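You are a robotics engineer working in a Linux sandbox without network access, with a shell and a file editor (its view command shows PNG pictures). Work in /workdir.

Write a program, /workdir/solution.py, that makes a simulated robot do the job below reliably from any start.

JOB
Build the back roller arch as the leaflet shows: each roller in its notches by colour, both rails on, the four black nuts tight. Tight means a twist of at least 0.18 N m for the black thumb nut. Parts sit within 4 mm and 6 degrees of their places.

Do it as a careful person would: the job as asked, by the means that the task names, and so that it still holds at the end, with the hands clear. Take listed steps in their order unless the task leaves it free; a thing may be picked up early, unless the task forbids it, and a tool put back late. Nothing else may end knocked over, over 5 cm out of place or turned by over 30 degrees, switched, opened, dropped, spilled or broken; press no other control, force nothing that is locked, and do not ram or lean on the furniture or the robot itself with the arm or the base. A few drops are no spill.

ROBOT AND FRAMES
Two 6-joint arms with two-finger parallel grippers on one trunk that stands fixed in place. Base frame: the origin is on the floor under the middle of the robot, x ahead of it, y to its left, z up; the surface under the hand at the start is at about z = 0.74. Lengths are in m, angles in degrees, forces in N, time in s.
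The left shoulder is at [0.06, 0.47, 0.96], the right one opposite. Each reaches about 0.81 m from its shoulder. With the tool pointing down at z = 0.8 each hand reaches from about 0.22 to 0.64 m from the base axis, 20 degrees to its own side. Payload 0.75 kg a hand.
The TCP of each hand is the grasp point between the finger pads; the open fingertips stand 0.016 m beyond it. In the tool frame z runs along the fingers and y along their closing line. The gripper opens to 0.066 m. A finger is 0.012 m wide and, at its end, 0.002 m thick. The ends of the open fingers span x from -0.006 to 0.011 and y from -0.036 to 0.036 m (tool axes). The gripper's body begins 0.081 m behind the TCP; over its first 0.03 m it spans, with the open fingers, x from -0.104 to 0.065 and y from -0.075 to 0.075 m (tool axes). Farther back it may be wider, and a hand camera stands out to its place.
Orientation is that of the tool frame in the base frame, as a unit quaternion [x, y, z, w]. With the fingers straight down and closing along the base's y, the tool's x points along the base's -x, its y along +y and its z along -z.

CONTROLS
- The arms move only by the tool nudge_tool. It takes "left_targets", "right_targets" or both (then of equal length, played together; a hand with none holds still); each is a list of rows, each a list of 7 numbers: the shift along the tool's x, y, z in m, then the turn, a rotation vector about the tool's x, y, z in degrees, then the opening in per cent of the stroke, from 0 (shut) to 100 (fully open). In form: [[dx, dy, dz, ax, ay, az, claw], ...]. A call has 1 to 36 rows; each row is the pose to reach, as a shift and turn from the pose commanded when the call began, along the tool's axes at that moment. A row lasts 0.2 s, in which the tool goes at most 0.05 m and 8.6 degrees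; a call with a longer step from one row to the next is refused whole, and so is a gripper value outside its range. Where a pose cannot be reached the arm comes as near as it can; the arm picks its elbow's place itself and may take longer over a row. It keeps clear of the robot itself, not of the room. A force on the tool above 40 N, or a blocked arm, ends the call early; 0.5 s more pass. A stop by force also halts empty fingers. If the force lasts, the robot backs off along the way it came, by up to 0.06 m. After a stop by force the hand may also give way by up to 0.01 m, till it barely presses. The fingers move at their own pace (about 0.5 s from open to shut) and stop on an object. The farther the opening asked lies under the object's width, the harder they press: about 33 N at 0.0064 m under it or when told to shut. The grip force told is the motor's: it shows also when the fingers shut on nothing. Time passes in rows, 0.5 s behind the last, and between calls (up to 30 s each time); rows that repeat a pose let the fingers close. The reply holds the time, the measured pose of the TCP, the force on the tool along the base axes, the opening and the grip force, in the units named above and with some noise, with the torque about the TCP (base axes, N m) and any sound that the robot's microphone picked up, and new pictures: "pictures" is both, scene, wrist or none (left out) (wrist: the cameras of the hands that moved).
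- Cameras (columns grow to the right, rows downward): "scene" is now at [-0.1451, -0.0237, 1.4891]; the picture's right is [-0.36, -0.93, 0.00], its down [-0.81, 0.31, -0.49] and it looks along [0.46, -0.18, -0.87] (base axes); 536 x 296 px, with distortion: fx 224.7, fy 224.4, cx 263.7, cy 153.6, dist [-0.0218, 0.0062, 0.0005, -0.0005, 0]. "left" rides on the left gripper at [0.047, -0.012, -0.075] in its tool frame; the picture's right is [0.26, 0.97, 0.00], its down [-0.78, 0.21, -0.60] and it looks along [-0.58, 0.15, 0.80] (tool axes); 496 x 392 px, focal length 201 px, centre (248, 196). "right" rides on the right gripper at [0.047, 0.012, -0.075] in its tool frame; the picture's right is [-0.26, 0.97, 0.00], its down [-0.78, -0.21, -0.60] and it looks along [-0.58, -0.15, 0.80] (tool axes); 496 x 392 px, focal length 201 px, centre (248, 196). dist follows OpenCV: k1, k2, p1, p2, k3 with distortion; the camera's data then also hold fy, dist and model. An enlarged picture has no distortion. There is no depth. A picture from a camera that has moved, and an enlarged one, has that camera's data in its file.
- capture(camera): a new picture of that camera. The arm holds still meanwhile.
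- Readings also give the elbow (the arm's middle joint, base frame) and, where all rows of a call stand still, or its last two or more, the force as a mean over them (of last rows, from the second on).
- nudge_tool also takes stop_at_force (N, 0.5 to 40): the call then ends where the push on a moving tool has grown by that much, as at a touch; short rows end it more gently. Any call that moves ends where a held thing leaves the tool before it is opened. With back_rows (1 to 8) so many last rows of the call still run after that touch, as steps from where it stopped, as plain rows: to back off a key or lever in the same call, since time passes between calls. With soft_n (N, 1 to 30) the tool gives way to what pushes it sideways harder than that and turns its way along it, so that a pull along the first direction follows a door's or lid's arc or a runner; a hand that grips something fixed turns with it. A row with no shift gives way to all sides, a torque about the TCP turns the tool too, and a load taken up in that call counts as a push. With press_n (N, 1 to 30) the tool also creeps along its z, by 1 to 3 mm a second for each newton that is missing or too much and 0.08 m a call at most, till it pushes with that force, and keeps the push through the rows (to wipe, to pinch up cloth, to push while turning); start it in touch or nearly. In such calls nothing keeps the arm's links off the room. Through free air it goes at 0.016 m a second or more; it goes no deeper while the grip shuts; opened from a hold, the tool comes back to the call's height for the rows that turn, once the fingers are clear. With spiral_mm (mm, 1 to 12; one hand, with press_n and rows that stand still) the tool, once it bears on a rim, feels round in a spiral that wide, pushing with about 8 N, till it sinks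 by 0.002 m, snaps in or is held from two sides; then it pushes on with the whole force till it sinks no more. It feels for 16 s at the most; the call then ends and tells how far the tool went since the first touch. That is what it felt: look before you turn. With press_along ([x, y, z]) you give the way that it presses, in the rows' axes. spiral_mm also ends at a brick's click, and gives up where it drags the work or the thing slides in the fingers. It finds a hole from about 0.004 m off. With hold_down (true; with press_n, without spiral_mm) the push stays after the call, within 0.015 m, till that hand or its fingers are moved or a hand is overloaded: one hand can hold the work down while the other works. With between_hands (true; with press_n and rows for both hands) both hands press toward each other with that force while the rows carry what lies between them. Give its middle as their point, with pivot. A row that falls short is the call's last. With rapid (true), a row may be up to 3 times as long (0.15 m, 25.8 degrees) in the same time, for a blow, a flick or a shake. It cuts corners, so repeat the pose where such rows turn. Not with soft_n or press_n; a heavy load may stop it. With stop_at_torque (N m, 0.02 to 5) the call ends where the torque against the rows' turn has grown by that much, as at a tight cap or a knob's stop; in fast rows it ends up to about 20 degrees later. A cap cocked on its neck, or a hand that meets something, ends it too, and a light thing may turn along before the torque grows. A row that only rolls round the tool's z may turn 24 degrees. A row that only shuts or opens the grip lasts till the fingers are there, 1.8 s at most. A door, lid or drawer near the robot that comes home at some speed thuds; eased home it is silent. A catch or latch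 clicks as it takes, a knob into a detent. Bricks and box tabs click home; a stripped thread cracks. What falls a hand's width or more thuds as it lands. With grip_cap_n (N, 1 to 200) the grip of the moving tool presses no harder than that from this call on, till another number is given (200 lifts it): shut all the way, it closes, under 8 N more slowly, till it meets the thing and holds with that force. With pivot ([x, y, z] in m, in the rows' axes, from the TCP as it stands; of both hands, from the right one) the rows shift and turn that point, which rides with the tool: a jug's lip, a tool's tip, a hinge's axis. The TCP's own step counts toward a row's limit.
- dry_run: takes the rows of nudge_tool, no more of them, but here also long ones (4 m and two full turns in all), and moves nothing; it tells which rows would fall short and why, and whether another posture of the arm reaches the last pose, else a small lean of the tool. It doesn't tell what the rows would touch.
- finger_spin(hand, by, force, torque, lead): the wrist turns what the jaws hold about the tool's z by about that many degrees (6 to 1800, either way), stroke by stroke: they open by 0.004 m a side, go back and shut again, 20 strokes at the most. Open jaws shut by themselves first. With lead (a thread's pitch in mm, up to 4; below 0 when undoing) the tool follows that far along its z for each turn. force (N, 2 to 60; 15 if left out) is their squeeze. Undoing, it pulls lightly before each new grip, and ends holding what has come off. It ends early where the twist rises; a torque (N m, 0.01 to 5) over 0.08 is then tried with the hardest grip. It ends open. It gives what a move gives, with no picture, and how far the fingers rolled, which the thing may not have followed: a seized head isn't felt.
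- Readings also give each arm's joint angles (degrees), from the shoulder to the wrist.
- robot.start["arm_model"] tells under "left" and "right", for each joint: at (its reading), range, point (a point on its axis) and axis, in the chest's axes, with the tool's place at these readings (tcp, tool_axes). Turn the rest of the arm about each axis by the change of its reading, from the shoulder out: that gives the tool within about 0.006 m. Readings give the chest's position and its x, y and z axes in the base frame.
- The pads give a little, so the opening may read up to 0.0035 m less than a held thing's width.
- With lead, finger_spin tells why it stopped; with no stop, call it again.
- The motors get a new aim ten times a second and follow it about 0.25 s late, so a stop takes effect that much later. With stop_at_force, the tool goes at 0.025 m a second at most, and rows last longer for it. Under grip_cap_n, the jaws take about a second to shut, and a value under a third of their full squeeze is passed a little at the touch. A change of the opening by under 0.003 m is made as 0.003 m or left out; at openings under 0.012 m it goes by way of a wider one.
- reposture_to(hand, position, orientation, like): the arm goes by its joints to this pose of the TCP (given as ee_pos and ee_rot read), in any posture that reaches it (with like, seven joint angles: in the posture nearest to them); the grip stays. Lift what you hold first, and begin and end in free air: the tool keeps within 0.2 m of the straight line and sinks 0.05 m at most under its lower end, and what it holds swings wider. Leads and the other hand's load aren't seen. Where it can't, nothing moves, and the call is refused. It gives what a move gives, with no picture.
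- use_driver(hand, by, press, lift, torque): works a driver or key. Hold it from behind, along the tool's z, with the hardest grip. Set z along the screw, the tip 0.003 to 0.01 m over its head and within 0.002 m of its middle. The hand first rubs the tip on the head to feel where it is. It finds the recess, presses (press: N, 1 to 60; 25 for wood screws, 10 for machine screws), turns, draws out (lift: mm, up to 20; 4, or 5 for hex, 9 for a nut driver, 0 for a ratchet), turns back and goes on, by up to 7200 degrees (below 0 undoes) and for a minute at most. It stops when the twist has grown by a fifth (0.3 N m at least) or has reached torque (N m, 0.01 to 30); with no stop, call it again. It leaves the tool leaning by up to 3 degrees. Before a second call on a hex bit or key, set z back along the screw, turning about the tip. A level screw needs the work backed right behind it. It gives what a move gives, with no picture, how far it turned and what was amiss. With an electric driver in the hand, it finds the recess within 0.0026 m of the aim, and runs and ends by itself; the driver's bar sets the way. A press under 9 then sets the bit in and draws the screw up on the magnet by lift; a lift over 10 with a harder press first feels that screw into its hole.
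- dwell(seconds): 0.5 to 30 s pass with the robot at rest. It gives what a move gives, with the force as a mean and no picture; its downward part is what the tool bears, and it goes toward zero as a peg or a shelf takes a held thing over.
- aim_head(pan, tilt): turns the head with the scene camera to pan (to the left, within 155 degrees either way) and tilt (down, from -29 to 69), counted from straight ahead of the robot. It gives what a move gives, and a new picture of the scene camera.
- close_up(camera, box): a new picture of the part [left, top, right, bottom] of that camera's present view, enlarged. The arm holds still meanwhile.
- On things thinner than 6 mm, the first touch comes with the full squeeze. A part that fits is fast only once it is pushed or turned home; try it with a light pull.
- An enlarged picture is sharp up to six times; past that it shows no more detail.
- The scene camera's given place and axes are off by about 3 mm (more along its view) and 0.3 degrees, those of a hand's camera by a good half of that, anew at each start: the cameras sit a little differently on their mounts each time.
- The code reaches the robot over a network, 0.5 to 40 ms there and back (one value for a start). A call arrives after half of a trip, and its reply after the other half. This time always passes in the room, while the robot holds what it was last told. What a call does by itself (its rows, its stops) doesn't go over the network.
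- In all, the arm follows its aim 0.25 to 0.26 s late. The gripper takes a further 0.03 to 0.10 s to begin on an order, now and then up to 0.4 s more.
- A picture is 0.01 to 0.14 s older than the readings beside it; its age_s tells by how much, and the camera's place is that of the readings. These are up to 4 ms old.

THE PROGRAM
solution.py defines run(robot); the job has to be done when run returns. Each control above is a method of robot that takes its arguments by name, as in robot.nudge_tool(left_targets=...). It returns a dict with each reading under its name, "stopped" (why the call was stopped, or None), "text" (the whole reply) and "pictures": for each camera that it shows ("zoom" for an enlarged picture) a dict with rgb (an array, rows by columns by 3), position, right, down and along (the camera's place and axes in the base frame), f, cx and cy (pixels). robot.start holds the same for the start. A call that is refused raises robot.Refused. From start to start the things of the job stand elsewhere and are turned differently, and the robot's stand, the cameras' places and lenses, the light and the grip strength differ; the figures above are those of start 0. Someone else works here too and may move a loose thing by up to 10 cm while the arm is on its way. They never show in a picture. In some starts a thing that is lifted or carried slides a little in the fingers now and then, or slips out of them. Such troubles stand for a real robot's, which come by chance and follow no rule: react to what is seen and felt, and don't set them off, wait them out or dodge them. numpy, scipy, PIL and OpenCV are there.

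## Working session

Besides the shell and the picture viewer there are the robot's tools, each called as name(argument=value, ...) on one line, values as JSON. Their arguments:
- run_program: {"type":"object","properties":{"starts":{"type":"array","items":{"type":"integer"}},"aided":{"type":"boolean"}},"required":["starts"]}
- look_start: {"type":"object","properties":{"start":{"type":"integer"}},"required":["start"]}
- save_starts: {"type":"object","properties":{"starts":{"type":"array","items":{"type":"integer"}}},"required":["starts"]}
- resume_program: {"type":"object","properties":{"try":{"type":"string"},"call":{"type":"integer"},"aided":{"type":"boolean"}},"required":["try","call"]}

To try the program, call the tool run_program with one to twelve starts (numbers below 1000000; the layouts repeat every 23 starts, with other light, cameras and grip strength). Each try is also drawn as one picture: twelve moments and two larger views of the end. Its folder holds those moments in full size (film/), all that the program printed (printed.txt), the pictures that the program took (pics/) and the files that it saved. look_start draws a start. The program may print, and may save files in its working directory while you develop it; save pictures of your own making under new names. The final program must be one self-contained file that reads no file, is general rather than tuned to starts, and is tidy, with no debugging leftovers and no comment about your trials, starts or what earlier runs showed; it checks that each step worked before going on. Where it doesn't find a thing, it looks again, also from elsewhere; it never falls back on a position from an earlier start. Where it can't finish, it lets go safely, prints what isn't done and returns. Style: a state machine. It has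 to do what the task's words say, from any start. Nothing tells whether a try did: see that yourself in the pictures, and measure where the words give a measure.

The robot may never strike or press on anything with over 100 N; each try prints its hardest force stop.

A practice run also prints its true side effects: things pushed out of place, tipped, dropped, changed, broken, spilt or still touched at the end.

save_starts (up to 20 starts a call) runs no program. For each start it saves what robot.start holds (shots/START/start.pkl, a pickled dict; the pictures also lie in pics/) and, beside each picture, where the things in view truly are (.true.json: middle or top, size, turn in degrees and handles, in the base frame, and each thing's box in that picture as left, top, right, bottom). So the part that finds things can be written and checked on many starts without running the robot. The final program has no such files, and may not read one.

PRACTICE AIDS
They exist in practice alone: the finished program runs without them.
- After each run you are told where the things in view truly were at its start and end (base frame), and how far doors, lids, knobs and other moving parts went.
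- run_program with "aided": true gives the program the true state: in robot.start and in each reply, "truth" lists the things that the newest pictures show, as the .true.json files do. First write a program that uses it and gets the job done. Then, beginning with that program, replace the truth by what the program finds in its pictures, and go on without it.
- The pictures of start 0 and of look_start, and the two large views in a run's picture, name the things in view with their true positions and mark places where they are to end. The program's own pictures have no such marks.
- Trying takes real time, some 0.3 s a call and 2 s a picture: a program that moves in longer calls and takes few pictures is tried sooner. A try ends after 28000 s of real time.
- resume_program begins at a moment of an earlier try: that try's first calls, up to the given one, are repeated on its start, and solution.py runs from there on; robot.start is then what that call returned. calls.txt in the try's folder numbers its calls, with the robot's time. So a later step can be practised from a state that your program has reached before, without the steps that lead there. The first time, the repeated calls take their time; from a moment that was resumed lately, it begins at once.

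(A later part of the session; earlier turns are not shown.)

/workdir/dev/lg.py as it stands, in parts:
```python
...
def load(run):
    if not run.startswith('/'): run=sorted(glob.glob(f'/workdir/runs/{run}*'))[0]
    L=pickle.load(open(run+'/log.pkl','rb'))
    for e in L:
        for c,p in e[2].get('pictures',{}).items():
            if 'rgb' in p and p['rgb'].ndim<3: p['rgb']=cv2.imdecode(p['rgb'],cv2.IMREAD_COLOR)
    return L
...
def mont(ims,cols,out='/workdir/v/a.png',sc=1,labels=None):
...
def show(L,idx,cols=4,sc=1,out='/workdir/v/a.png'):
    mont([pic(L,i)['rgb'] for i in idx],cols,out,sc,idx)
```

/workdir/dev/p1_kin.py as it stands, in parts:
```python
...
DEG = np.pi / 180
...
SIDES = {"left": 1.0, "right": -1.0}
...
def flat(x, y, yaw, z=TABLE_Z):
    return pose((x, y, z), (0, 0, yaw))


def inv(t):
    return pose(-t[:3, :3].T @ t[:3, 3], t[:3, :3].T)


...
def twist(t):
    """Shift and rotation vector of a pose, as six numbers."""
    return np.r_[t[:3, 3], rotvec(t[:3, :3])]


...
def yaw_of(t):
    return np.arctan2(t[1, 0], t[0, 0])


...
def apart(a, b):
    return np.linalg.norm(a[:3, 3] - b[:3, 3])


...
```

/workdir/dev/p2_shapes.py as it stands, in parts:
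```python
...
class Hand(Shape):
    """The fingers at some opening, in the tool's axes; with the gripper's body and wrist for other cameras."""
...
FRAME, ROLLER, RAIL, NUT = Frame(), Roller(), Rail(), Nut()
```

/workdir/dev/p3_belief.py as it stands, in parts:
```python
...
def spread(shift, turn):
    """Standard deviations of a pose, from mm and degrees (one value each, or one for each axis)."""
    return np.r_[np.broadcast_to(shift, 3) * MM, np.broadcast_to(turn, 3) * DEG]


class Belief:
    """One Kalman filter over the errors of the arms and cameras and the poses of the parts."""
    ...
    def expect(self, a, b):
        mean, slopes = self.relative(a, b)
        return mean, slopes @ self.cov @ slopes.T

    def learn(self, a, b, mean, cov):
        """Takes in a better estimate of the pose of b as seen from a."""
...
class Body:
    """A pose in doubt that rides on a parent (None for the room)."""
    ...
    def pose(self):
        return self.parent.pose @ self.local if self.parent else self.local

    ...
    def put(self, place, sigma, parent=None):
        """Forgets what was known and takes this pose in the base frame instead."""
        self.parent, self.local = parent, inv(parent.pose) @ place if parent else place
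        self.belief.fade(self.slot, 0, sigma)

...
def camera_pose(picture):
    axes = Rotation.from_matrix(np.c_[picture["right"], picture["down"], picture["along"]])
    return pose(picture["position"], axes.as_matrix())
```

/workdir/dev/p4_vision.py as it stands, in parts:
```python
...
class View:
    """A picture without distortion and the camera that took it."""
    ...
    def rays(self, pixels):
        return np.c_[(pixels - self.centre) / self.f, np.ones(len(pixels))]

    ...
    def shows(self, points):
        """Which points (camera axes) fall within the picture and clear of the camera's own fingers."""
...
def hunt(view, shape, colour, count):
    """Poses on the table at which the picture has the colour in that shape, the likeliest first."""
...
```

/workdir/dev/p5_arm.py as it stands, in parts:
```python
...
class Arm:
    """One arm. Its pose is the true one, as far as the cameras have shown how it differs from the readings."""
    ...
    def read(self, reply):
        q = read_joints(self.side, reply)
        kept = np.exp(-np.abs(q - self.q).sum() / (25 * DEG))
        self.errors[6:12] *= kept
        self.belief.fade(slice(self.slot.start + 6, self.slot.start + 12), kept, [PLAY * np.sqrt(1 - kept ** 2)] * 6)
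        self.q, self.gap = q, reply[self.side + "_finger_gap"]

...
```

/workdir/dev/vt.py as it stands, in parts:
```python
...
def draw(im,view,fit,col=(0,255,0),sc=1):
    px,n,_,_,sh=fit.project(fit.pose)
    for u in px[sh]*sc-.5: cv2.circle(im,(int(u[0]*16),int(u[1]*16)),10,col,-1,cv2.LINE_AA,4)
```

```bash
cd /workdir; cat dev/devlog.py dev/e6.py dev/lg.py dev/vt.py dev/t1.py; cat tab.py; python3 tab.py
```

```text
# ---------------------------------------------------------------- DEV ONLY
import pickle, time, traceback
np.set_printoptions(precision=4, suppress=True, linewidth=200)
class Log:
    def __init__(s,robot):
        s.robot=robot; s.start=robot.start; s.Refused=robot.Refused; s.log=[('start',{},s.strip(robot.start))]; s.n=0; s.notes=[]; s.last=robot.start; s.t=0
    def strip(s,r):
        r=dict(r); r['pictures']={c:{k:(v if k!='rgb' else cv2.imencode('.png',v)[1]) for k,v in p.items()} for c,p in (r.get('pictures') or {}).items()}; return r
    def __getattr__(s,name):
        def f(**kw):
            r=getattr(s.robot,name)(**kw); s.n+=1; s.last=r; s.t=r.get('t',s.t)
            s.log.append((name,kw,s.strip(r))); return r
        return f
    def save(s): pickle.dump(s.log,open('log.pkl','wb')); pickle.dump(s.notes,open('notes.pkl','wb'))
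LOG=None
def truth(name,r=None): return [t for t in (r or LOG.last).get('truth',[]) if name in t['name']]
def run(robot):
    global LOG
    LOG=robot=Log(robot)
    try: main(robot)
    finally: robot.save()
def main(robot):
    B=Belief(); arms={s:Arm(robot,B,s) for s in SIDES}
    fr=truth('frame',robot.start)[0]['centre']
    for s,a in arms.items():
        a.follow(a.joint_path(a.joints_for(tool_pose((.25,.40*SIDES[s],1.03),0)),.035))
    r=robot.aim_head(pan=float(np.arctan2(fr[1],.66)/DEG),tilt=47.); p=r['pictures']['scene']
    C=camera_pose(p)
    def zoom(P,z):
        c=apply(inv(C),P);u=c[:2]/c[2]*p['f']+[p['cx'],p['cy']];w=np.array([268,148])/z
        u=np.clip(u,w,np.array([536,296])-w)
        return robot.close_up(camera='scene',box=[float(x) for x in np.r_[u-w,u+w]])
    zoom((.51,fr[1]-.03,.75),2.2)
    zoom((.50,fr[1]+.15,.75),3.5);zoom((.50,fr[1]-.19,.75),3.5)
    zoom((fr[0]+.26,fr[1],.87),5)
    rng=np.random.default_rng(0)
    for s,a in arms.items():
        k=SIDES[s]
        for dy,yaw,lean,gap in ((.12,-10,25,.066),(.22,-65,10,.03)):
            h=yaw*k*DEG
            T=tool_pose((fr[0]-.07,fr[1]+k*dy,.91),h,np.array([np.sin(h),-np.cos(h),0])*lean*DEG)
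            while a.joints_for(T) is None: T=shifted(T,(-.01,.01*k,0))
            a.claw=gap
            a.follow(a.joint_path(a.joints_for(T),.035))
            robot.capture(camera=s)
        for j in range(4):
            T2=shifted(T,np.r_[-rng.random()*.03,k*rng.random()*.03,rng.random()*.02]);a.follow(a.joint_path(a.joints_for(T2),.01));n=LOG.n
            e0=(a.pose[:3,3]-T2[:3,3])*1000
            ok=a.settle(T2,.0004);print(s,e0.round(1),LOG.n-n,ok,end=' | ')
        print((a.bias/DEG).round(2),(a.extra_band/DEG).round(2))
        a.follow(a.joint_path(a.joints_for(tool_pose((.25,.40*SIDES[s],1.03),0)),.035))
import pickle,cv2,numpy as np,glob
def load(run):
    if not run.startswith('/'): run=sorted(glob.glob(f'/workdir/runs/{run}*'))[0]
    L=pickle.load(open(run+'/log.pkl','rb'))
    for e in L:
        for c,p in e[2].get('pictures',{}).items():
            if 'rgb' in p and p['rgb'].ndim<3: p['rgb']=cv2.imdecode(p['rgb'],cv2.IMREAD_COLOR)
    return L
def pic(L,i): return list(L[i][2]['pictures'].values())[0]
def mont(ims,cols,out='/workdir/v/a.png',sc=1,labels=None):
    o=[]
    for k,im in enumerate(ims):
        im=np.ascontiguousarray(im[...,::-1])
        if sc!=1: im=cv2.resize(im,None,fx=sc,fy=sc,interpolation=cv2.INTER_CUBIC if sc>1 else cv2.INTER_AREA)
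        if labels is not None: cv2.putText(im,str(labels[k]),(3,14),cv2.FONT_HERSHEY_SIMPLEX,0.5,(0,255,255),1)
        o.append(im)
    h=max(i.shape[0] for i in o); w=max(i.shape[1] for i in o)
    rows=(len(o)+cols-1)//cols
    M=np.zeros((rows*h,cols*w,3),np.uint8)
    for k,i in enumerate(o): M[k//cols*h:k//cols*h+i.shape[0],k%cols*w:k%cols*w+i.shape[1]]=i
    cv2.imwrite(out,M)
def show(L,idx,cols=4,sc=1,out='/workdir/v/a.png'):
    mont([pic(L,i)['rgb'] for i in idx],cols,out,sc,idx)
from lg import *
import time
for f in ('p1_kin','p2_shapes','p3_belief','p4_vision','p5_arm'): exec(open(f+'.py').read())
np.set_printoptions(precision=2,suppress=True,linewidth=220)
def draw(im,view,fit,col=(0,255,0),sc=1):
    px,n,_,_,sh=fit.project(fit.pose)
    for u in px[sh]*sc-.5: cv2.circle(im,(int(u[0]*16),int(u[1]*16)),10,col,-1,cv2.LINE_AA,4)
exec(open('vt.py').read())
ims=[]
for run in sorted(glob.glob('/workdir/runs/010_*')):
    L=load(run);z=[e[2]['pictures']['zoom'] for e in L if e[0]=='close_up'];T=L[0][2]['truth']
    B=Belief();head=Body(B,spread(0.01,.001),camera_pose(z[0]));cam=Body(B,spread((3,3,5),.3),parent=head)
    v=View(z[0],cam);im=cv2.resize(z[0]['rgb'],None,fx=1.8,fy=1.8,interpolation=cv2.INTER_CUBIC);t0=time.time();print(run)
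    for shape,col,nm,n in ((FRAME,'wood','frame',3),(ROLLER,'teal','teal',5),(ROLLER,'beige','beige',8),(ROLLER,'black','black r',6),(RAIL,'brown','rail',5),(NUT,'black','nut',10)):
        o=[]
        for P in hunt(v,shape,col,n):
            b=Body(B,spread((4,4,2.5 if shape is ROLLER else .5),(.3,.3,2 if shape in (FRAME,RAIL) else 6)),P)
            f=Fit(v,shape,col,*B.expect(cam,b),[]);W=cam.pose@f.pose
            e=min((W[:2,3]-t['centre'][:2] for t in T if nm in t['name']),key=np.linalg.norm)*1000
            good=np.linalg.norm(e)<18
            o.append(f"{f.quality:.2f}"+(f"({e[0]:.0f},{e[1]:.0f})" if good else 'X'))
            if f.quality>.45: draw(im,v,f,(0,255,0) if good else (255,0,0),1.8)
            if shape is FRAME and f.quality>.5 and good: B.learn(cam,b,f.pose,f.cov)
        print('  ',nm,*o)
    print(time.time()-t0);ims.append(im)
mont(ims[:4],2)
import json,glob,pickle
for s in range(23):
    try: d=pickle.load(open(f'shots/{s}/start.pkl','rb'))
    except: continue
    T={}
    for c in ['scene','left','right']:
        for t in json.load(open(f'shots/{s}/pics/000_{c}.true.json'))['things']:
            T[(t['name'],tuple(t['centre']))]=t
    print('---',s,d['left_ee_pos'],d['right_ee_pos'],d['head pan, tilt'],d['pictures']['scene']['position'],d['chest position'])
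    for nm in ['roller frame','ribbed roller rest','curved keeper rail','black thumb nut']:
        print('  ',nm,[(t['centre'],t['yaw']) for k,t in T.items() if k[0]==nm], [t['size'] for k,t in T.items() if k[0]==nm][:1])
    print('   ',[(k[0].split()[0],k[1][1]) for k in sorted(T,key=lambda k:-k[1][1]) if k[0].endswith('roller')])
    print('   other',[(k[0],k[1]) for k in T if not k[0].endswith('roller') and k[0] not in ['roller frame','ribbed roller rest','curved keeper rail','black thumb nut']])
--- 0 [0.3472, 0.0595, 0.9646] [0.394, -0.2288, 1.0144] [-21.0, 60.3] [-0.1451 -0.0237  1.4891] [-0.0001, -0.0001, 0.96]
   roller frame [([0.52, -0.115, 0.771], -90.0)] [[0.36, 0.128, 0.062]]
   ribbed roller rest [([0.366, -0.127, 0.745], -91.0)] [[0.344, 0.1, 0.01]]
   curved keeper rail [([0.519, 0.103, 0.765], 0.0), ([0.52, -0.376, 0.765], 0.0)] [[0.36, 0.016, 0.051]]
   black thumb nut [([0.35, 0.156, 0.747], 55.0), ([0.471, 0.152, 0.747], -51.0), ([0.334, -0.442, 0.747], -178.0), ([0.44, -0.33, 0.747], 2.0)] [[0.026, 0.026, 0.014]]
    [('black', 0.013), ('teal', -0.043), ('beige', -0.099), ('beige', -0.155), ('black', -0.211), ('teal', -0.267)]
   other [('green plug', (0.405, -0.518, 0.747)), ('yellow plug', (0.37, -0.518, 0.747))]
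--- 1 [0.3481, 0.0492, 1.0107] [0.4224, -0.2571, 0.9956] [3.1, 52.4] [-0.1323  0.004   1.4989] [0.0002, -0.0001, 0.9599]
   roller frame [([0.574, -0.106, 0.771], -89.0)] [[0.36, 0.128, 0.062]]
   ribbed roller rest [([0.364, -0.097, 0.745], -90.0)] [[0.344, 0.1, 0.01]]
   curved keeper rail [([0.513, 0.114, 0.765], 3.0), ([0.494, -0.358, 0.765], -13.0)] [[0.36, 0.016, 0.051]]
   black thumb nut [([0.484, 0.171, 0.747], 135.0), ([0.628, 0.167, 0.747], 179.0), ([0.433, -0.444, 0.747], 111.0), ([0.63, -0.45, 0.747], 137.0)] [[0.026, 0.026, 0.014]]
    [('black', 0.043), ('teal', -0.013), ('beige', -0.069), ('beige', -0.125), ('black', -0.181), ('teal', -0.237)]
   other [('green plug', (0.405, -0.518, 0.747)), ('orange plug', (0.44, -0.518, 0.747))]
--- 2 [0.3489, 0.0448, 0.9643] [0.3489, -0.2297, 1.0289] [5.0, 45.0] [-0.126  0.007  1.509] [-0.0, 0.0, 0.9601]
   roller frame [([0.609, -0.108, 0.771], -95.0)] [[0.36, 0.128, 0.062]]
   ribbed roller rest [([0.413, -0.129, 0.745], -86.0)] [[0.344, 0.1, 0.01]]
   curved keeper rail [([0.555, 0.1, 0.765], 0.0), ([0.535, -0.328, 0.765], 0.0)] [[0.36, 0.016, 0.051]]
   black thumb nut [([0.401, 0.152, 0.747], 58.0), ([0.683, 0.145, 0.747], 172.0), ([0.432, -0.376, 0.747], 68.0), ([0.49, -0.427, 0.747], -152.0)] [[0.026, 0.026, 0.014]]
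    [('black', 0.011), ('teal', -0.045), ('beige', -0.101), ('beige', -0.157), ('black', -0.213), ('teal', -0.269)]
   other [('blue plug', (0.385, -0.518, 0.747)), ('yellow plug', (0.42, -0.518, 0.747))]
--- 3 [0.2627, 0.1217, 1.0686] [0.3278, -0.1298, 1.022] [13.0, 54.7] [-0.1365  0.0163  1.496 ] [-0.0001, -0.0002, 0.9598]
   roller frame [([0.555, -0.006, 0.771], -88.0)] [[0.36, 0.128, 0.062]]
   ribbed roller rest [([0.397, 0.002, 0.745], -91.0)] [[0.344, 0.1, 0.01]]
   curved keeper rail [([0.514, 0.205, 0.765], -1.0), ([0.483, -0.218, 0.765], 0.0)] [[0.36, 0.016, 0.051]]
   black thumb nut [([0.496, 0.257, 0.747], 113.0), ([0.608, 0.25, 0.747], 99.0), ([0.464, -0.295, 0.747], -173.0), ([0.649, -0.263, 0.747], 144.0)] [[0.026, 0.026, 0.014]]
    [('black', 0.142), ('teal', 0.086), ('beige', 0.03), ('beige', -0.026), ('black', -0.082), ('teal', -0.138)]
   other [('blue plug', (0.335, -0.418, 0.747)), ('yellow plug', (0.37, -0.418, 0.747))]
--- 4 [0.2779, 0.0791, 1.0737] [0.4151, -0.2687, 0.9878] [-18.4, 44.8] [-0.1296 -0.0258  1.5094] [0.0, -0.0001, 0.9601]
   roller frame [([0.589, -0.122, 0.771], -87.0)] [[0.36, 0.128, 0.062]]
   ribbed roller rest [([0.368, -0.116, 0.745], -89.0)] [[0.344, 0.1, 0.01]]
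   curved keeper rail [([0.491, 0.093, 0.765], 2.0), ([0.51, -0.353, 0.765], 2.0)] [[0.36, 0.016, 0.051]]
   black thumb nut [([0.366, 0.148, 0.747], -49.0), ([0.655, 0.145, 0.747], 37.0), ([0.515, -0.431, 0.747], -41.0), ([0.611, -0.431, 0.747], -140.0)] [[0.026, 0.026, 0.014]]
    [('black', 0.024), ('teal', -0.032), ('beige', -0.088), ('beige', -0.144), ('black', -0.2), ('teal', -0.256)]
   other [('green plug', (0.405, -0.518, 0.747)), ('orange plug', (0.44, -0.518, 0.747))]
--- 5 [0.3461, 0.2339, 1.0178] [0.334, -0.1123, 1.0343] [-10.8, 55.9] [-0.1371 -0.0134  1.4945] [-0.0001, 0.0001, 0.9599]
   roller frame [([0.599, 0.038, 0.771], -100.0)] [[0.36, 0.128, 0.062]]
   ribbed roller rest [([0.404, 0.047, 0.745], -95.0)] [[0.344, 0.1, 0.01]]
   curved keeper rail [([0.496, 0.256, 0.765], 0.0), ([0.523, -0.19, 0.765], 0.0)] [[0.36, 0.016, 0.051]]
   black thumb nut [([0.357, 0.301, 0.747], 148.0), ([0.617, 0.311, 0.747], 122.0), ([0.582, -0.231, 0.747], -50.0)] [[0.026, 0.026, 0.014]]
    [('black', 0.187), ('teal', 0.131), ('beige', 0.075), ('beige', 0.019), ('black', -0.036), ('teal', -0.092)]
   other [('blue plug', (0.335, -0.368, 0.747)), ('yellow plug', (0.37, -0.368, 0.747)), ('green plug', (0.405, -0.368, 0.747))]
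--- 6 [0.3251, 0.1379, 1.0358] [0.3678, -0.1962, 1.0148] [-11.4, 53.0] [-0.1343 -0.0147  1.4982] [0.0001, -0.0001, 0.9599]
   roller frame [([0.568, -0.009, 0.771], -93.0)] [[0.36, 0.128, 0.062]]
   ribbed roller rest [([0.39, -0.012, 0.745], -88.0)] [[0.344, 0.1, 0.01]]
   curved keeper rail [([0.505, 0.2, 0.765], 0.0), ([0.522, -0.265, 0.765], -6.0)] [[0.36, 0.016, 0.051]]
   black thumb nut [([0.399, 0.241, 0.747], 17.0), ([0.589, 0.246, 0.747], -9.0), ([0.381, -0.343, 0.747], 27.0), ([0.497, -0.34, 0.747], 64.0)] [[0.026, 0.026, 0.014]]
    [('black', 0.128), ('teal', 0.072), ('beige', 0.016), ('beige', -0.04), ('black', -0.096), ('teal', -0.152)]
   other [('yellow plug', (0.37, -0.418, 0.747)), ('green plug', (0.405, -0.418, 0.747))]
--- 7 [0.3282, 0.1293, 0.9965] [0.2997, -0.1864, 1.0895] [-12.7, 51.4] [-0.1332 -0.0167  1.5003] [-0.0, -0.0001, 0.9598]
   roller frame [([0.58, -0.073, 0.771], -97.0)] [[0.36, 0.128, 0.062]]
   ribbed roller rest [([0.391, -0.065, 0.745], -91.0)] [[0.344, 0.1, 0.01]]
   curved keeper rail [([0.523, 0.147, 0.765], 1.0), ([0.494, -0.301, 0.765], 2.0)] [[0.36, 0.016, 0.051]]
   black thumb nut [([0.443, 0.206, 0.747], -162.0), ([0.662, 0.205, 0.747], -149.0), ([0.473, -0.362, 0.747], 100.0), ([0.743, -0.295, 0.747], -178.0)] [[0.026, 0.026, 0.014]]
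    [('black', 0.075), ('teal', 0.019), ('beige', -0.037), ('beige', -0.093), ('black', -0.149), ('teal', -0.205)]
   other [('blue plug', (0.335, -0.468, 0.747)), ('yellow plug', (0.37, -0.468, 0.747))]
--- 8 [0.3451, 0.071, 1.0132] [0.3795, -0.3115, 1.0182] [-17.2, 52.4] [-0.1357 -0.022   1.4989] [-0.0001, 0.0, 0.9597]
   roller frame [([0.563, -0.124, 0.771], -82.0)] [[0.36, 0.128, 0.062]]
   ribbed roller rest [([0.358, -0.1, 0.745], -89.0)] [[0.344, 0.1, 0.01]]
   curved keeper rail [([0.51, 0.102, 0.765], 0.0), ([0.488, -0.334, 0.765], 0.0)] [[0.36, 0.016, 0.051]]
   black thumb nut [([0.409, 0.166, 0.747], -96.0), ([0.47, 0.142, 0.747], 3.0), ([0.495, -0.423, 0.747], 83.0), ([0.653, -0.412, 0.747], 175.0)] [[0.026, 0.026, 0.014]]
    [('black', 0.04), ('teal', -0.016), ('beige', -0.072), ('beige', -0.128), ('black', -0.184), ('teal', -0.24)]
   other [('yellow plug', (0.37, -0.518, 0.747)), ('green plug', (0.405, -0.518, 0.747))]
--- 9 [0.3435, 0.0773, 0.9652] [0.3302, -0.2563, 1.0669] [-6.2, 48.0] [-0.1286 -0.0086  1.5049] [-0.0, -0.0001, 0.96]
   roller frame [([0.617, -0.132, 0.771], -90.0)] [[0.36, 0.128, 0.062]]
   ribbed roller rest [([0.436, -0.102, 0.745], -87.0)] [[0.344, 0.1, 0.01]]
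   curved keeper rail [([0.561, 0.112, 0.765], 1.0), ([0.549, -0.341, 0.765], 1.0)] [[0.36, 0.016, 0.051]]
   black thumb nut [([0.488, 0.16, 0.747], -107.0), ([0.562, 0.164, 0.747], 110.0), ([0.481, -0.395, 0.747], 151.0), ([0.651, -0.398, 0.747], 140.0)] [[0.026, 0.026, 0.014]]
    [('black', 0.037), ('teal', -0.018), ('beige', -0.074), ('beige', -0.13), ('black', -0.186), ('teal', -0.242)]
   other [('blue plug', (0.385, -0.518, 0.747)), ('yellow plug', (0.42, -0.518, 0.747))]
--- 10 [0.3295, 0.1265, 1.008] [0.3736, -0.185, 1.0069] [11.2, 57.9] [-0.1392  0.0133  1.4921] [0.0001, -0.0001, 0.9602]
   roller frame [([0.543, -0.01, 0.771], -91.0)] [[0.36, 0.128, 0.062]]
   ribbed roller rest [([0.384, -0.019, 0.745], -92.0)] [[0.344, 0.1, 0.01]]
   curved keeper rail [([0.498, 0.21, 0.765], 0.0), ([0.559, -0.218, 0.765], -1.0)] [[0.36, 0.016, 0.051]]
   black thumb nut [([0.328, 0.257, 0.747], -9.0), ([0.62, 0.279, 0.747], -81.0), ([0.399, -0.287, 0.747], -129.0), ([0.521, -0.284, 0.747], 157.0)] [[0.026, 0.026, 0.014]]
    [('black', 0.121), ('teal', 0.065), ('beige', 0.009), ('beige', -0.046), ('black', -0.102), ('teal', -0.158)]
   other [('yellow plug', (0.37, -0.418, 0.747)), ('green plug', (0.405, -0.418, 0.747))]
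--- 11 [0.3419, 0.0848, 1.0178] [0.4216, -0.3017, 1.058] [-32.6, 44.3] [-0.1381 -0.0441  1.51  ] [-0.0001, -0.0, 0.9599]
   roller frame [([0.559, -0.125, 0.771], -95.0)] [[0.36, 0.128, 0.062]]
   ribbed roller rest [([0.358, -0.13, 0.745], -88.0)] [[0.344, 0.1, 0.01]]
   curved keeper rail [([0.484, 0.104, 0.765], -1.0), ([0.498, -0.343, 0.765], -1.0)] [[0.36, 0.016, 0.051]]
   black thumb nut [([0.463, 0.149, 0.747], -151.0), ([0.682, 0.149, 0.747], 41.0), ([0.379, -0.411, 0.747], 95.0), ([0.582, -0.42, 0.747], 62.0)] [[0.026, 0.026, 0.014]]
    [('black', 0.01), ('teal', -0.046), ('beige', -0.102), ('beige', -0.158), ('black', -0.214), ('teal', -0.27)]
   other [('green plug', (0.405, -0.518, 0.747)), ('orange plug', (0.44, -0.518, 0.747))]
--- 12 [0.3498, 0.0409, 1.0209] [0.2955, -0.1934, 1.0885] [-23.6, 48.3] [-0.135  -0.0314  1.5044] [-0.0, -0.0002, 0.96]
   roller frame [([0.55, -0.128, 0.771], -92.0)] [[0.36, 0.128, 0.062]]
   ribbed roller rest [([0.378, -0.111, 0.745], -83.0)] [[0.344, 0.1, 0.01]]
   curved keeper rail [([0.492, 0.098, 0.765], 2.0), ([0.495, -0.348, 0.765], 3.0)] [[0.36, 0.016, 0.051]]
   black thumb nut [([0.443, 0.154, 0.747], -37.0), ([0.566, 0.172, 0.747], -97.0), ([0.402, -0.407, 0.747], 119.0), ([0.538, -0.424, 0.747], 69.0)] [[0.026, 0.026, 0.014]]
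    [('black', 0.028), ('teal', -0.028), ('beige', -0.084), ('beige', -0.139), ('black', -0.195), ('teal', -0.25)]
   other []
--- 13 [0.3325, 0.1176, 0.9902] [0.269, -0.1044, 1.0648] [3.4, 44.1] [-0.1251  0.0048  1.5104] [-0.0001, 0.0002, 0.9601]
   roller frame [([0.576, -0.021, 0.771], -80.0)] [[0.36, 0.128, 0.062]]
   ribbed roller rest [([0.378, -0.037, 0.745], -93.0)] [[0.344, 0.1, 0.01]]
   curved keeper rail [([0.536, 0.219, 0.765], 0.0), ([0.488, -0.242, 0.765], -1.0)] [[0.36, 0.016, 0.051]]
   black thumb nut [([0.412, 0.262, 0.747], 166.0), ([0.544, 0.264, 0.747], -119.0), ([0.559, -0.339, 0.747], -26.0), ([0.4, -0.301, 0.747], 161.0)] [[0.026, 0.026, 0.014]]
    [('black', 0.102), ('teal', 0.047), ('beige', -0.009), ('beige', -0.065), ('black', -0.121), ('teal', -0.177)]
   other []
--- 14 [0.3328, 0.1171, 1.0469] [0.3108, -0.168, 1.0604] [2.8, 58.6] [-0.1388  0.0033  1.4912] [-0.0001, 0.0, 0.9601]
   roller frame [([0.589, -0.019, 0.771], 98.0)] [[0.36, 0.128, 0.062]]
   ribbed roller rest [([0.385, -0.013, 0.745], -95.0)] [[0.344, 0.1, 0.01]]
   curved keeper rail [([0.488, 0.196, 0.765], 0.0), ([0.505, -0.24, 0.765], 0.0)] [[0.36, 0.016, 0.051]]
   black thumb nut [([0.351, 0.241, 0.747], 62.0), ([0.711, 0.199, 0.747], -49.0), ([0.515, -0.289, 0.747], -179.0), ([0.563, -0.306, 0.747], -115.0)] [[0.026, 0.026, 0.014]]
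    [('black', 0.126), ('teal', 0.07), ('beige', 0.015), ('beige', -0.041), ('black', -0.097), ('teal', -0.153)]
   other [('blue plug', (0.335, -0.418, 0.747)), ('yellow plug', (0.37, -0.418, 0.747))]
--- 15 [0.3341, 0.1146, 0.9971] [0.368, -0.1958, 0.9928] [3.0, 58.1] [-0.1382  0.0036  1.4919] [-0.0001, -0.0001, 0.96]
   roller frame [([0.578, -0.033, 0.771], -86.0)] [[0.36, 0.128, 0.062]]
   ribbed roller rest [([0.393, -0.024, 0.745], -89.0)] [[0.344, 0.1, 0.01]]
   curved keeper rail [([0.513, 0.198, 0.765], 1.0), ([0.512, -0.261, 0.765], 1.0)] [[0.36, 0.016, 0.051]]
   black thumb nut [([0.47, 0.261, 0.747], 178.0), ([0.568, 0.267, 0.747], 98.0), ([0.383, -0.314, 0.747], 38.0), ([0.593, -0.347, 0.747], 80.0)] [[0.026, 0.026, 0.014]]
    [('black', 0.116), ('teal', 0.06), ('beige', 0.004), ('beige', -0.052), ('black', -0.108), ('teal', -0.164)]
   other [('yellow plug', (0.37, -0.418, 0.747)), ('blue plug', (0.335, -0.418, 0.747))]
--- 16 [0.2611, 0.1242, 1.0743] [0.3192, -0.1504, 1.0212] [5.6, 50.9] [-0.1312  0.0074  1.5009] [-0.0, -0.0001, 0.9601]
   roller frame [([0.586, -0.023, 0.771], -88.0)] [[0.36, 0.128, 0.062]]
   ribbed roller rest [([0.38, -0.009, 0.745], -95.0)] [[0.344, 0.1, 0.01]]
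   curved keeper rail [([0.487, 0.209, 0.765], -4.0), ([0.505, -0.24, 0.765], 0.0)] [[0.36, 0.016, 0.051]]
   black thumb nut [([0.384, 0.269, 0.747], -142.0), ([0.599, 0.275, 0.747], 90.0), ([0.439, -0.283, 0.747], -4.0), ([0.553, -0.28, 0.747], 21.0)] [[0.026, 0.026, 0.014]]
    [('black', 0.131), ('teal', 0.075), ('beige', 0.019), ('beige', -0.037), ('black', -0.092), ('teal', -0.148)]
   other [('blue plug', (0.335, -0.418, 0.747)), ('yellow plug', (0.37, -0.418, 0.747))]
--- 17 [0.3087, 0.172, 1.0626] [0.3407, -0.0883, 1.0247] [20.4, 57.8] [-0.1421  0.024   1.4922] [-0.0001, -0.0001, 0.9599]
   roller frame [([0.609, 0.081, 0.771], -86.0)] [[0.36, 0.128, 0.062]]
   ribbed roller rest [([0.436, 0.097, 0.745], -93.0)] [[0.344, 0.1, 0.01]]
   curved keeper rail [([0.556, 0.319, 0.765], -1.0), ([0.607, -0.148, 0.765], -4.0)] [[0.36, 0.016, 0.051]]
   black thumb nut [([0.606, 0.37, 0.747], 24.0), ([0.679, 0.362, 0.747], -88.0), ([0.447, -0.206, 0.747], 62.0), ([0.725, -0.235, 0.747], -85.0)] [[0.026, 0.026, 0.014]]
    [('black', 0.236), ('teal', 0.18), ('beige', 0.124), ('beige', 0.069), ('black', 0.013), ('teal', -0.043)]
   other [('blue plug', (0.385, -0.318, 0.747)), ('yellow plug', (0.42, -0.318, 0.747))]
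--- 18 [0.3657, 0.2012, 0.9877] [0.2782, -0.0763, 1.0638] [-7.5, 49.9] [-0.1306 -0.0101  1.5022] [-0.0001, -0.0001, 0.9597]
   roller frame [([0.585, 0.036, 0.771], 83.0)] [[0.36, 0.128, 0.062]]
   ribbed roller rest [([0.392, 0.038, 0.745], -98.0)] [[0.344, 0.1, 0.01]]
   curved keeper rail [([0.505, 0.25, 0.765], 0.0), ([0.516, -0.189, 0.765], -2.0)] [[0.36, 0.016, 0.051]]
   black thumb nut [([0.436, 0.313, 0.747], -108.0), ([0.518, 0.306, 0.747], -49.0), ([0.45, -0.267, 0.747], -18.0), ([0.514, -0.275, 0.747], 156.0)] [[0.026, 0.026, 0.014]]
    [('black', 0.177), ('teal', 0.122), ('beige', 0.066), ('beige', 0.011), ('black', -0.045), ('teal', -0.1)]
   other [('blue plug', (0.335, -0.368, 0.747)), ('yellow plug', (0.37, -0.368, 0.747))]
--- 19 [0.2606, 0.1258, 1.0843] [0.2716, -0.0978, 1.0598] [8.6, 47.1] [-0.1283  0.0118  1.5061] [-0.0003, 0.0, 0.96]
   roller frame [([0.568, -0.026, 0.771], -90.0)] [[0.36, 0.128, 0.062]]
   ribbed roller rest [([0.417, 0.0, 0.745], -92.0)] [[0.344, 0.1, 0.01]]
   curved keeper rail [([0.582, 0.209, 0.765], 2.0), ([0.555, -0.24, 0.765], 0.0)] [[0.36, 0.016, 0.051]]
   black thumb nut [([0.496, 0.261, 0.747], 157.0), ([0.673, 0.133, 0.747], 119.0), ([0.421, -0.303, 0.747], -104.0), ([0.692, -0.323, 0.747], -143.0)] [[0.026, 0.026, 0.014]]
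    [('black', 0.14), ('teal', 0.084), ('beige', 0.028), ('beige', -0.028), ('black', -0.084), ('teal', -0.14)]
   other []
--- 20 [0.3082, 0.1729, 1.0667] [0.3424, -0.0806, 1.0026] [20.3, 52.8] [-0.1373  0.0258  1.4984] [0.0, -0.0001, 0.9599]
   roller frame [([0.635, 0.076, 0.771], -107.0)] [[0.36, 0.128, 0.062]]
   ribbed roller rest [([0.413, 0.08, 0.745], -91.0)] [[0.344, 0.1, 0.01]]
   curved keeper rail [([0.555, 0.308, 0.765], 2.0), ([0.534, -0.165, 0.765], 2.0)] [[0.36, 0.016, 0.051]]
   black thumb nut [([0.452, 0.377, 0.747], 7.0), ([0.755, 0.354, 0.747], 169.0), ([0.419, -0.227, 0.747], 116.0), ([0.697, -0.223, 0.747], -166.0)] [[0.026, 0.026, 0.014]]
    [('black', 0.22), ('teal', 0.164), ('beige', 0.108), ('beige', 0.052), ('black', -0.004), ('teal', -0.06)]
   other [('blue plug', (0.385, -0.318, 0.747)), ('yellow plug', (0.42, -0.318, 0.747))]
--- 21 [0.2793, 0.0741, 1.0501] [0.427, -0.3077, 0.9924] [-14.6, 52.3] [-0.1347 -0.0189  1.4991] [-0.0001, -0.0001, 0.9599]
   roller frame [([0.543, -0.124, 0.771], 86.0)] [[0.36, 0.128, 0.062]]
   ribbed roller rest [([0.368, -0.102, 0.745], -86.0)] [[0.344, 0.1, 0.01]]
   curved keeper rail [([0.455, 0.1, 0.765], 0.0), ([0.433, -0.336, 0.765], 1.0)] [[0.36, 0.016, 0.051]]
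   black thumb nut [([0.316, 0.151, 0.747], -8.0), ([0.622, 0.148, 0.747], 29.0), ([0.402, -0.379, 0.747], 83.0), ([0.507, -0.441, 0.747], -118.0)] [[0.026, 0.026, 0.014]]
    [('black', 0.037), ('teal', -0.019), ('beige', -0.074), ('beige', -0.13), ('black', -0.186), ('teal', -0.242)]
   other [('red plug', (0.425, -0.518, 0.747)), ('orange plug', (0.39, -0.518, 0.747))]
--- 22 [0.3496, 0.037, 0.9649] [0.3879, -0.2821, 1.0358] [-22.9, 54.6] [-0.1403 -0.0282  1.4961] [-0.0001, 0.0001, 0.96]
   roller frame [([0.557, -0.127, 0.771], -100.0)] [[0.36, 0.128, 0.062]]
   ribbed roller rest [([0.371, -0.096, 0.745], -90.0)] [[0.344, 0.1, 0.01]]
   curved keeper rail [([0.505, 0.1, 0.765], 0.0), ([0.499, -0.356, 0.765], -2.0)] [[0.36, 0.016, 0.051]]
   black thumb nut [([0.404, 0.158, 0.747], 133.0), ([0.613, 0.158, 0.747], -73.0), ([0.438, -0.416, 0.747], 51.0), ([0.552, -0.437, 0.747], 91.0)] [[0.026, 0.026, 0.014]]
    [('black', 0.044), ('teal', -0.012), ('beige', -0.068), ('beige', -0.124), ('black', -0.18), ('teal', -0.236)]
   other [('green plug', (0.405, -0.518, 0.747)), ('yellow plug', (0.37, -0.518, 0.747))]
```

View /workdir/start0/pics/000_scene.png

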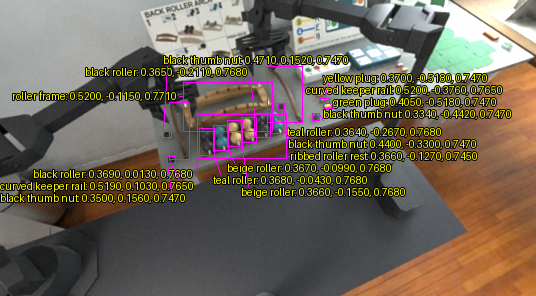

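```bash
cd /workdir/dev; ls ../runs/010_start7; python3 -c "
from lg import *
L=load('010_start7')
idx=[i for i,e in enumerate(L) if e[0] in('capture','close_up','aim_head')]
print(idx)
show(L,idx[:1]+idx[4:],3)
"
```

```text
calls.txt
film
film.png
log.pkl
notes.pkl
pics
printed.txt
solution.py
[3, 4, 5, 6, 7, 10, 12, 51, 53]
```

View /workdir/v/a.png

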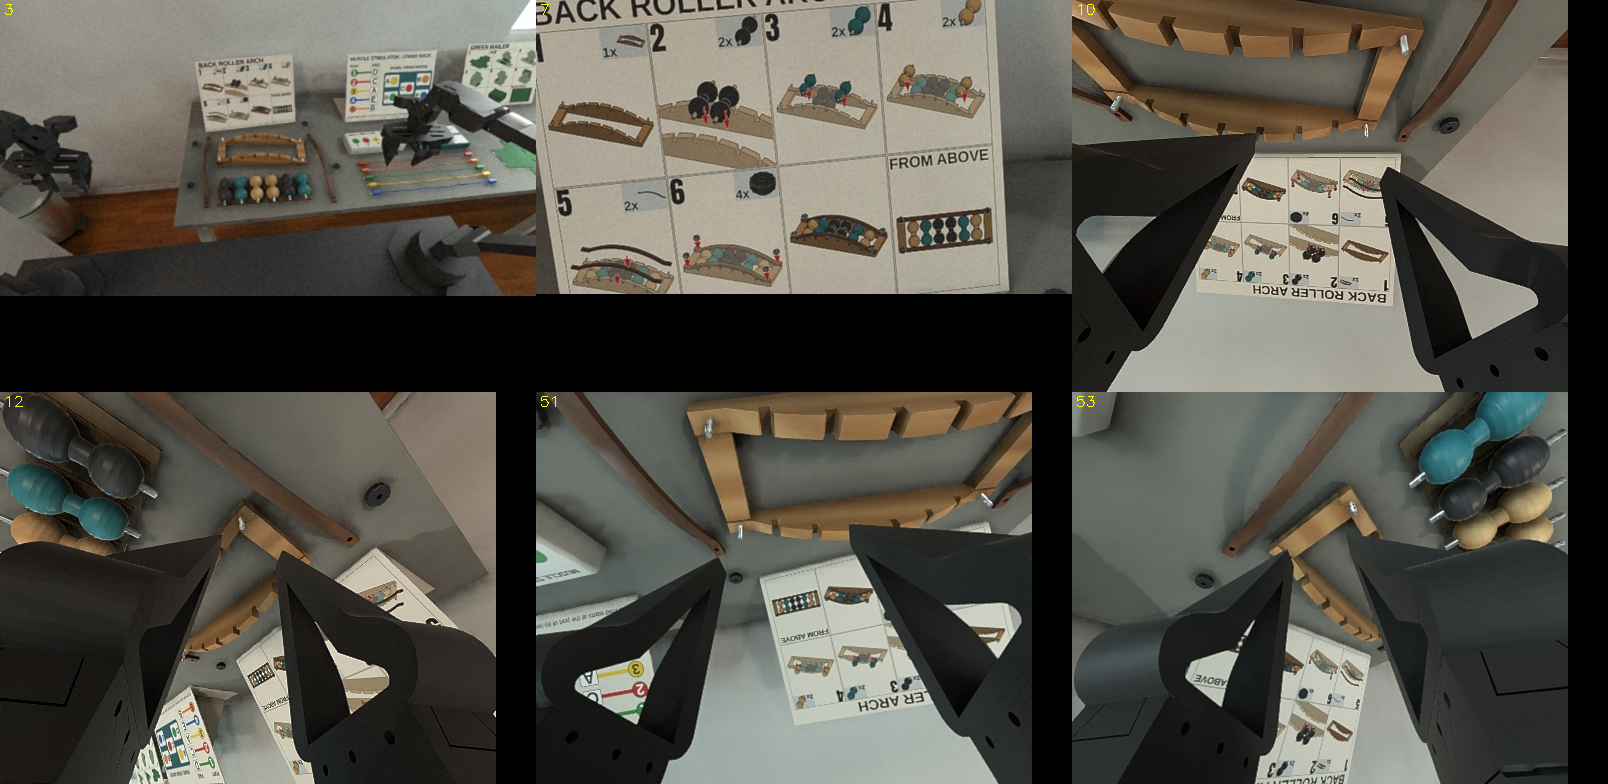

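```bash
cd /workdir/dev; cat > t2.py <<'EOF'
exec(open('vt.py').read())
import sys
class R: pass
ims=[]
for run in sorted(glob.glob('/workdir/runs/010_*')):
    L=load(run);T=L[0][2]['truth'];z=[e[2]['pictures']['zoom'] for e in L if e[0]=='close_up']
    rb=R();rb.start=L[0][2]
    B=Belief();head=Body(B,spread(0.01,.001),camera_pose(z[0]));cam=Body(B,spread((3,3,5),.3),parent=head)
    arms={s:Arm(rb,B,s) for s in SIDES}
    v=View(z[0],cam);parts=[]
    for shape,col,nm,n,k in ((FRAME,'wood','frame',3,1),(ROLLER,'teal','teal',5,2),(ROLLER,'beige','beige',10,2),(ROLLER,'black','black r',6,2),(RAIL,'brown','rail',5,2),(NUT,'black','nut',10,4)):
        b=Body(B,spread(1,1));c=[]
        sg=spread((4,4,2.5 if shape is ROLLER else .5),(.3,.3,2 if shape in (FRAME,RAIL) else 6))
        for P in hunt(v,shape,col,n):
            b.put(P,sg);f=Fit(v,shape,col,*B.expect(cam,b),[]);c.append((f.quality,cam.pose@f.pose))
        c.sort(key=lambda a:-a[0]);got=[]
        for q,P in c:
            if q>.55 and len(got)<k and all(apart(P,g)>(.15 if shape is RAIL else .03) for g in got):
                got.append(P);b=Body(B,sg,flat(P[0,3],P[1,3],yaw_of(P),shape.REST_Z));b.shape,b.col,b.nm=shape,col,nm;parts.append(b)
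                f=Fit(v,shape,col,*B.expect(cam,b),[]);B.learn(cam,b,f.pose,f.cov)
    def err(b): return min((b.pose[:2,3]-t['centre'][:2] for t in T if b.nm in t['name']),key=np.linalg.norm)*1000
    print(run,len(parts),' '.join(f"{b.nm[:3]}({err(b)[0]:.0f},{err(b)[1]:.0f})" for b in parts))
    for name,kw,r in L:
        if 'left_ee_pos' in r:
            for a in arms.values(): a.read(r)
        if name=='capture':
            s=kw['camera'];a=arms[s];p=r['pictures'][s];v=View(p,a.camera,Hand(a.gap));im=p['rgb'].copy();o=[];t0=time.time()
            for b in parts:
                covers=[(c.shape,inv(c.pose)@b.pose) for c in parts if c is not b]
                g,cov=B.expect(a.camera,b)
                f=Fit(v,b.shape,b.col,g,cov,covers)
                if f.count:
                    d=twist(inv(g)@f.pose);o.append(f"{b.nm[:3]} {f.quality:.2f}/{f.count} m{d@np.linalg.solve(cov,d):.0f}")
                    draw(im,v,f,(0,255,0) if f.quality>.5 else (255,0,0))
                    if f.quality>.5: B.learn(a.camera,b,f.pose,f.cov)
            im[~v.shows(v.rays(np.argwhere(np.ones(im.shape[:2]))[:,::-1]+.5)).reshape(im.shape[:2]),2]+=70
            print('  ',s,' | '.join(o),f'{time.time()-t0:.1f}s');ims.append(im)
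    print('   after',' '.join(f"{b.nm[:3]}({err(b)[0]:.0f},{err(b)[1]:.0f})" for b in parts))
    for a in arms.values(): print('   ',a.errors[:6]/DEG,a.errors[12:]/DEG)
mont(ims[:12],4)
EOF
python3 t2.py
```

```text
/workdir/runs/010_start14 13 fra(2,2) tea(2,3) tea(2,2) bei(1,2) bei(2,2) bla(2,2) bla(3,2) rai(1,2) rai(2,2) nut(-0,3) nut(0,3) nut(1,2) nut(3,2)
   left fra 0.80/417 m0 | rai 0.89/21 m0 | rai 0.76/133 m2 | nut 0.88/35 m0 0.2s
   left fra 0.80/312 m1 | tea 0.83/109 m1 | bei 0.80/22 m2 | bei 0.90/58 m1 | bla 0.78/86 m3 | rai 0.75/166 m2 | nut 0.84/87 m0 0.5s
   right fra 0.79/477 m2 | rai 0.77/138 m1 | rai 0.66/42 m2 | nut 0.59/70 m1 | nut 0.73/87 m0 0.2s
   right fra 0.80/228 m2 | tea 0.73/76 m4 | bei 0.72/58 m1 | bei 0.69/23 m4 | bla 0.62/88 m2 | rai 0.63/165 m4 | nut 0.41/45 m5 | nut 0.63/87 m0 | nut 0.59/59 m2 0.3s
   after fra(2,3) tea(2,2) tea(2,2) bei(2,2) bei(2,2) bla(2,2) bla(2,2) rai(3,2) rai(1,2) nut(2,3) nut(2,3) nut(0,2) nut(2,3)
    [-0.22  0.11  0.06 -0.47  0.17 -0.54] [ 0.03 -0.02 -0.01]
    [ 0.26 -0.45  0.76 -0.03 -2.24 -0.94] [-0.01  0.21  0.03]
/workdir/runs/010_start17 12 fra(1,-1) tea(1,-2) tea(2,-0) bei(1,-2) bla(4,0) bla(1,-2) rai(1,-1) rai(2,-1) nut(2,-1) nut(3,-1) nut(-1,-1) nut(0,-1)
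   left fra 0.78/490 m3 | rai 0.80/23 m0 | rai 0.82/125 m2 | nut 0.71/81 m1 | nut 0.70/87 m0 | nut 0.61/38 m8 0.4s
   left fra 0.77/272 m0 | tea 0.84/113 m4 | bei 0.63/39 m0 | bla 0.76/80 m3 | rai 0.72/66 m2 | rai 0.80/166 m2 | nut 0.62/88 m1 | nut 0.65/87 m1 0.6s
   right fra 0.77/380 m16 | rai 0.72/144 m3 | nut 0.76/88 m1 0.3s
   right fra 0.84/215 m2 | tea 0.78/80 m7 | bla 0.79/29 m1 | rai 0.71/252 m1 | rai 0.72/43 m1 | nut 0.74/87 m0 0.4s
   after fra(2,-2) tea(1,-3) tea(2,-2) bei(1,-3) bla(2,-2) bla(2,-3) rai(1,-3) rai(2,-2) nut(3,-1) nut(3,-2) nut(-0,-2) nut(2,-3)
    [-0.53 -0.34  0.7   2.43 -2.28 -0.22] [-0.29  0.    0.  ]
    [ 1.44  0.61 -0.85 -5.83  1.6  -2.64] [ 0.43 -0.1   0.05]
/workdir/runs/010_start19 12 fra(-1,-5) tea(0,-5) tea(-1,-5) bei(-1,-5) bei(0,-5) bla(0,-5) bla(2,-5) rai(-2,-6) rai(1,-5) nut(-3,-5) nut(0,-6) nut(-4,-7)
   left fra 0.87/440 m15 | rai 0.87/17 m2 | rai 0.83/127 m2 | nut 0.89/88 m2 0.3s
   left fra 0.86/189 m2 | tea 0.88/77 m1 | bei 0.84/38 m0 | bla 0.77/100 m2 | rai 0.76/43 m0 | rai 0.85/211 m3 0.4s
   right fra 0.87/452 m5 | rai 0.92/163 m1 0.3s
   right fra 0.87/241 m2 | tea 0.88/108 m2 | bei 0.79/23 m1 | bla 0.84/59 m2 | rai 0.85/193 m3 | rai 0.80/74 m0 | nut 0.70/68 m2 | nut 0.87/87 m1 0.4s
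   after fra(-1,-4) tea(0,-4) tea(-2,-4) bei(-0,-4) bei(-1,-4) bla(-1,-4) bla(1,-4) rai(-2,-5) rai(0,-4) nut(-3,-4) nut(1,-5) nut(-3,-6)
    [ 1.9   0.6  -0.58 -4.77  0.03  5.26] [ 0.25 -0.07  0.04]
    [-1.55 -0.08 -0.17  2.52  2.18 -0.43] [-0.16 -0.14 -0.03]
/workdir/runs/010_start2 12 fra(0,-2) tea(2,-2) tea(2,-3) bei(1,-2) bei(1,-2) bla(2,-3) bla(2,-3) rai(1,-2) rai(1,-1) nut(1,-2) nut(1,-2) nut(-7,3)
   left fra 0.79/454 m1 | rai 0.65/22 m1 | rai 0.68/163 m1 0.4s
   left fra 0.77/222 m1 | tea 0.73/101 m1 | bei 0.82/44 m3 | bla 0.70/104 m2 | rai 0.73/198 m7 0.5s
   right fra 0.83/425 m14 | rai 0.79/122 m1 0.3s
   right fra 0.70/303 m1 | tea 0.82/78 m2 | bei 0.75/25 m3 | bei 0.70/67 m2 | bla 0.62/113 m8 | rai 0.64/174 m3 | rai 0.64/67 m1 0.8s
   after fra(-0,-2) tea(1,-2) tea(-0,-2) bei(0,-2) bei(-0,-2) bla(0,-3) bla(1,-2) rai(0,-1) rai(0,-2) nut(0,-2) nut(0,-2) nut(-7,3)
    [-0.31 -0.04  0.23  0.61 -0.21 -1.42] [ 0.02  0.04 -0.02]
    [-1.83  0.16 -0.4   4.21  1.88 -5.19] [-0.05 -0.12  0.05]
/workdir/runs/010_start20 13 fra(7,-1) tea(7,-1) tea(7,-1) bei(7,-1) bei(6,-1) bla(9,-1) bla(8,-1) rai(7,-1) rai(7,-1) nut(7,-0) nut(6,-2) nut(8,-0) nut(6,-1)
   left fra 0.87/432 m0 | rai 0.85/42 m1 | rai 0.74/145 m1 | nut 0.82/32 m1 0.3s
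   left fra 0.81/207 m2 | tea 0.69/83 m2 | bei 0.66/44 m1 | bla 0.66/73 m2 | rai 0.75/165 m2 | nut 0.78/87 m3 0.4s
   right fra 0.84/421 m2 | rai 0.87/140 m3 | rai 0.77/59 m1 | nut 0.79/88 m0 | nut 0.77/24 m0 0.3s
   right fra 0.79/366 m0 | tea 0.76/58 m1 | bei 0.82/77 m1 | bei 0.85/22 m1 | bla 0.60/81 m1 | rai 0.88/136 m3 | nut 0.77/86 m1 0.5s
   after fra(7,-0) tea(7,-1) tea(7,-1) bei(7,-1) bei(7,-1) bla(7,-1) bla(7,-1) rai(7,-1) rai(7,-0) nut(7,-1) nut(6,-1) nut(8,-0) nut(7,-0)
    [ 0.22  0.22 -0.65 -1.04 -0.21  0.93] [ 0.11 -0.06  0.05]
    [-0.22 -0.03 -0.14  0.45 -1.71  1.44] [ 0.12  0.04 -0.01]
/workdir/runs/010_start21 13 fra(-1,-6) tea(-0,-7) tea(-2,-6) bei(-1,-6) bei(-1,-7) bla(-2,-6) bla(-1,-7) rai(-0,-7) rai(-2,-6) nut(-0,-7) nut(-3,-6) nut(-2,-6) nut(-3,-6)
   left fra 0.75/492 m1 | rai 0.63/43 m0 | rai 0.67/138 m1 | nut 0.73/88 m0 0.3s
   left fra 0.76/235 m2 | tea 0.72/114 m2 | bei 0.62/74 m1 | bei 0.40/21 m0 | bla 0.64/79 m0 | rai 0.53/163 m1 | nut 0.66/87 m0 0.4s
   right fra 0.80/462 m6 | rai 0.78/131 m1 | rai 0.80/51 m1 | nut 0.71/88 m3 0.3s
   right fra 0.76/286 m2 | tea 0.78/112 m4 | bei 0.35/18 m2 | bei 0.63/42 m0 | bla 0.71/71 m5 | rai 0.65/152 m3 | nut 0.77/15 m2 0.4s
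   after fra(-1,-5) tea(-1,-5) tea(-1,-5) bei(-1,-5) bei(-1,-6) bla(-2,-5) bla(-1,-6) rai(-1,-6) rai(-2,-5) nut(-0,-6) nut(-2,-6) nut(-2,-5) nut(-3,-5)
    [ 0.44 -0.21 -0.2   0.21 -0.27 -0.92] [0.1  0.02 0.01]
    [-1.52 -0.61  0.25  3.44  0.43 -1.63] [-0.34 -0.11 -0.05]
/workdir/runs/010_start7 12 fra(-1,-5) tea(-0,-4) tea(-0,-4) bei(-1,-4) bei(-0,-4) bla(1,-4) bla(-0,-4) rai(-1,-5) rai(0,-5) nut(-1,-4) nut(0,-5) nut(-1,-6)
   left fra 0.88/477 m17 | rai 0.86/53 m2 | rai 0.80/141 m1 | nut 0.85/86 m0 0.3s
   left fra 0.82/201 m2 | tea 0.87/69 m1 | bei 0.86/25 m1 | bla 0.76/92 m1 | rai 0.70/188 m2 | nut 0.81/87 m1 | nut 0.71/87 m0 0.6s
   right fra 0.85/428 m3 | rai 0.87/137 m1 | rai 0.79/46 m1 | nut 0.59/20 m2 | nut 0.73/79 m0 0.3s
   right fra 0.88/246 m5 | tea 0.81/81 m1 | bei 0.83/65 m1 | bei 0.84/28 m1 | bla 0.72/111 m3 | rai 0.73/158 m3 | nut 0.79/32 m0 0.5s
   after fra(-1,-5) tea(-0,-4) tea(-1,-3) bei(-0,-4) bei(0,-3) bla(0,-4) bla(-0,-4) rai(-1,-4) rai(0,-4) nut(-0,-4) nut(0,-4) nut(-1,-5)
    [ 2.43  0.48 -0.58 -6.22 -1.06 -0.79] [ 0.28 -0.05  0.03]
    [-0.62 -0.05  0.05  0.52  0.47  4.03] [0.14 0.15 0.08]
/workdir/runs/010_start9 11 fra(-3,-0) tea(-2,-2) tea(-1,-1) bei(-1,-1) bei(-1,-1) bla(-0,-0) bla(-2,-1) rai(-1,-0) rai(-3,-1) nut(-3,-1) nut(-4,-2)
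   left fra 0.82/459 m4 | rai 0.70/137 m3 | rai 0.58/39 m0 0.3s
   left fra 0.73/229 m3 | tea 0.73/114 m4 | bei 0.56/30 m3 | bei 0.69/71 m2 | bla 0.67/75 m1 | rai 0.68/176 m4 0.5s
   right fra 0.83/469 m7 | rai 0.75/62 m1 | rai 0.80/151 m1 | nut 0.80/87 m3 0.3s
   right fra 0.83/239 m2 | tea 0.82/112 m5 | bei 0.83/54 m0 | bei 0.83/24 m2 | bla 0.73/78 m3 | rai 0.75/177 m6 | nut 0.76/87 m1 0.5s
   after fra(-1,-1) tea(-1,-1) tea(0,-1) bei(-1,-1) bei(-0,-1) bla(1,-1) bla(-1,-1) rai(1,-1) rai(-1,-1) nut(-1,-1) nut(-1,-2)
    [ 0.78  0.03 -0.01 -1.15 -1.67  1.53] [-0.12 -0.09 -0.03]
    [-0.59 -0.78  1.03  1.84 -2.05  0.72] [-0.35  0.11  0.01]
```

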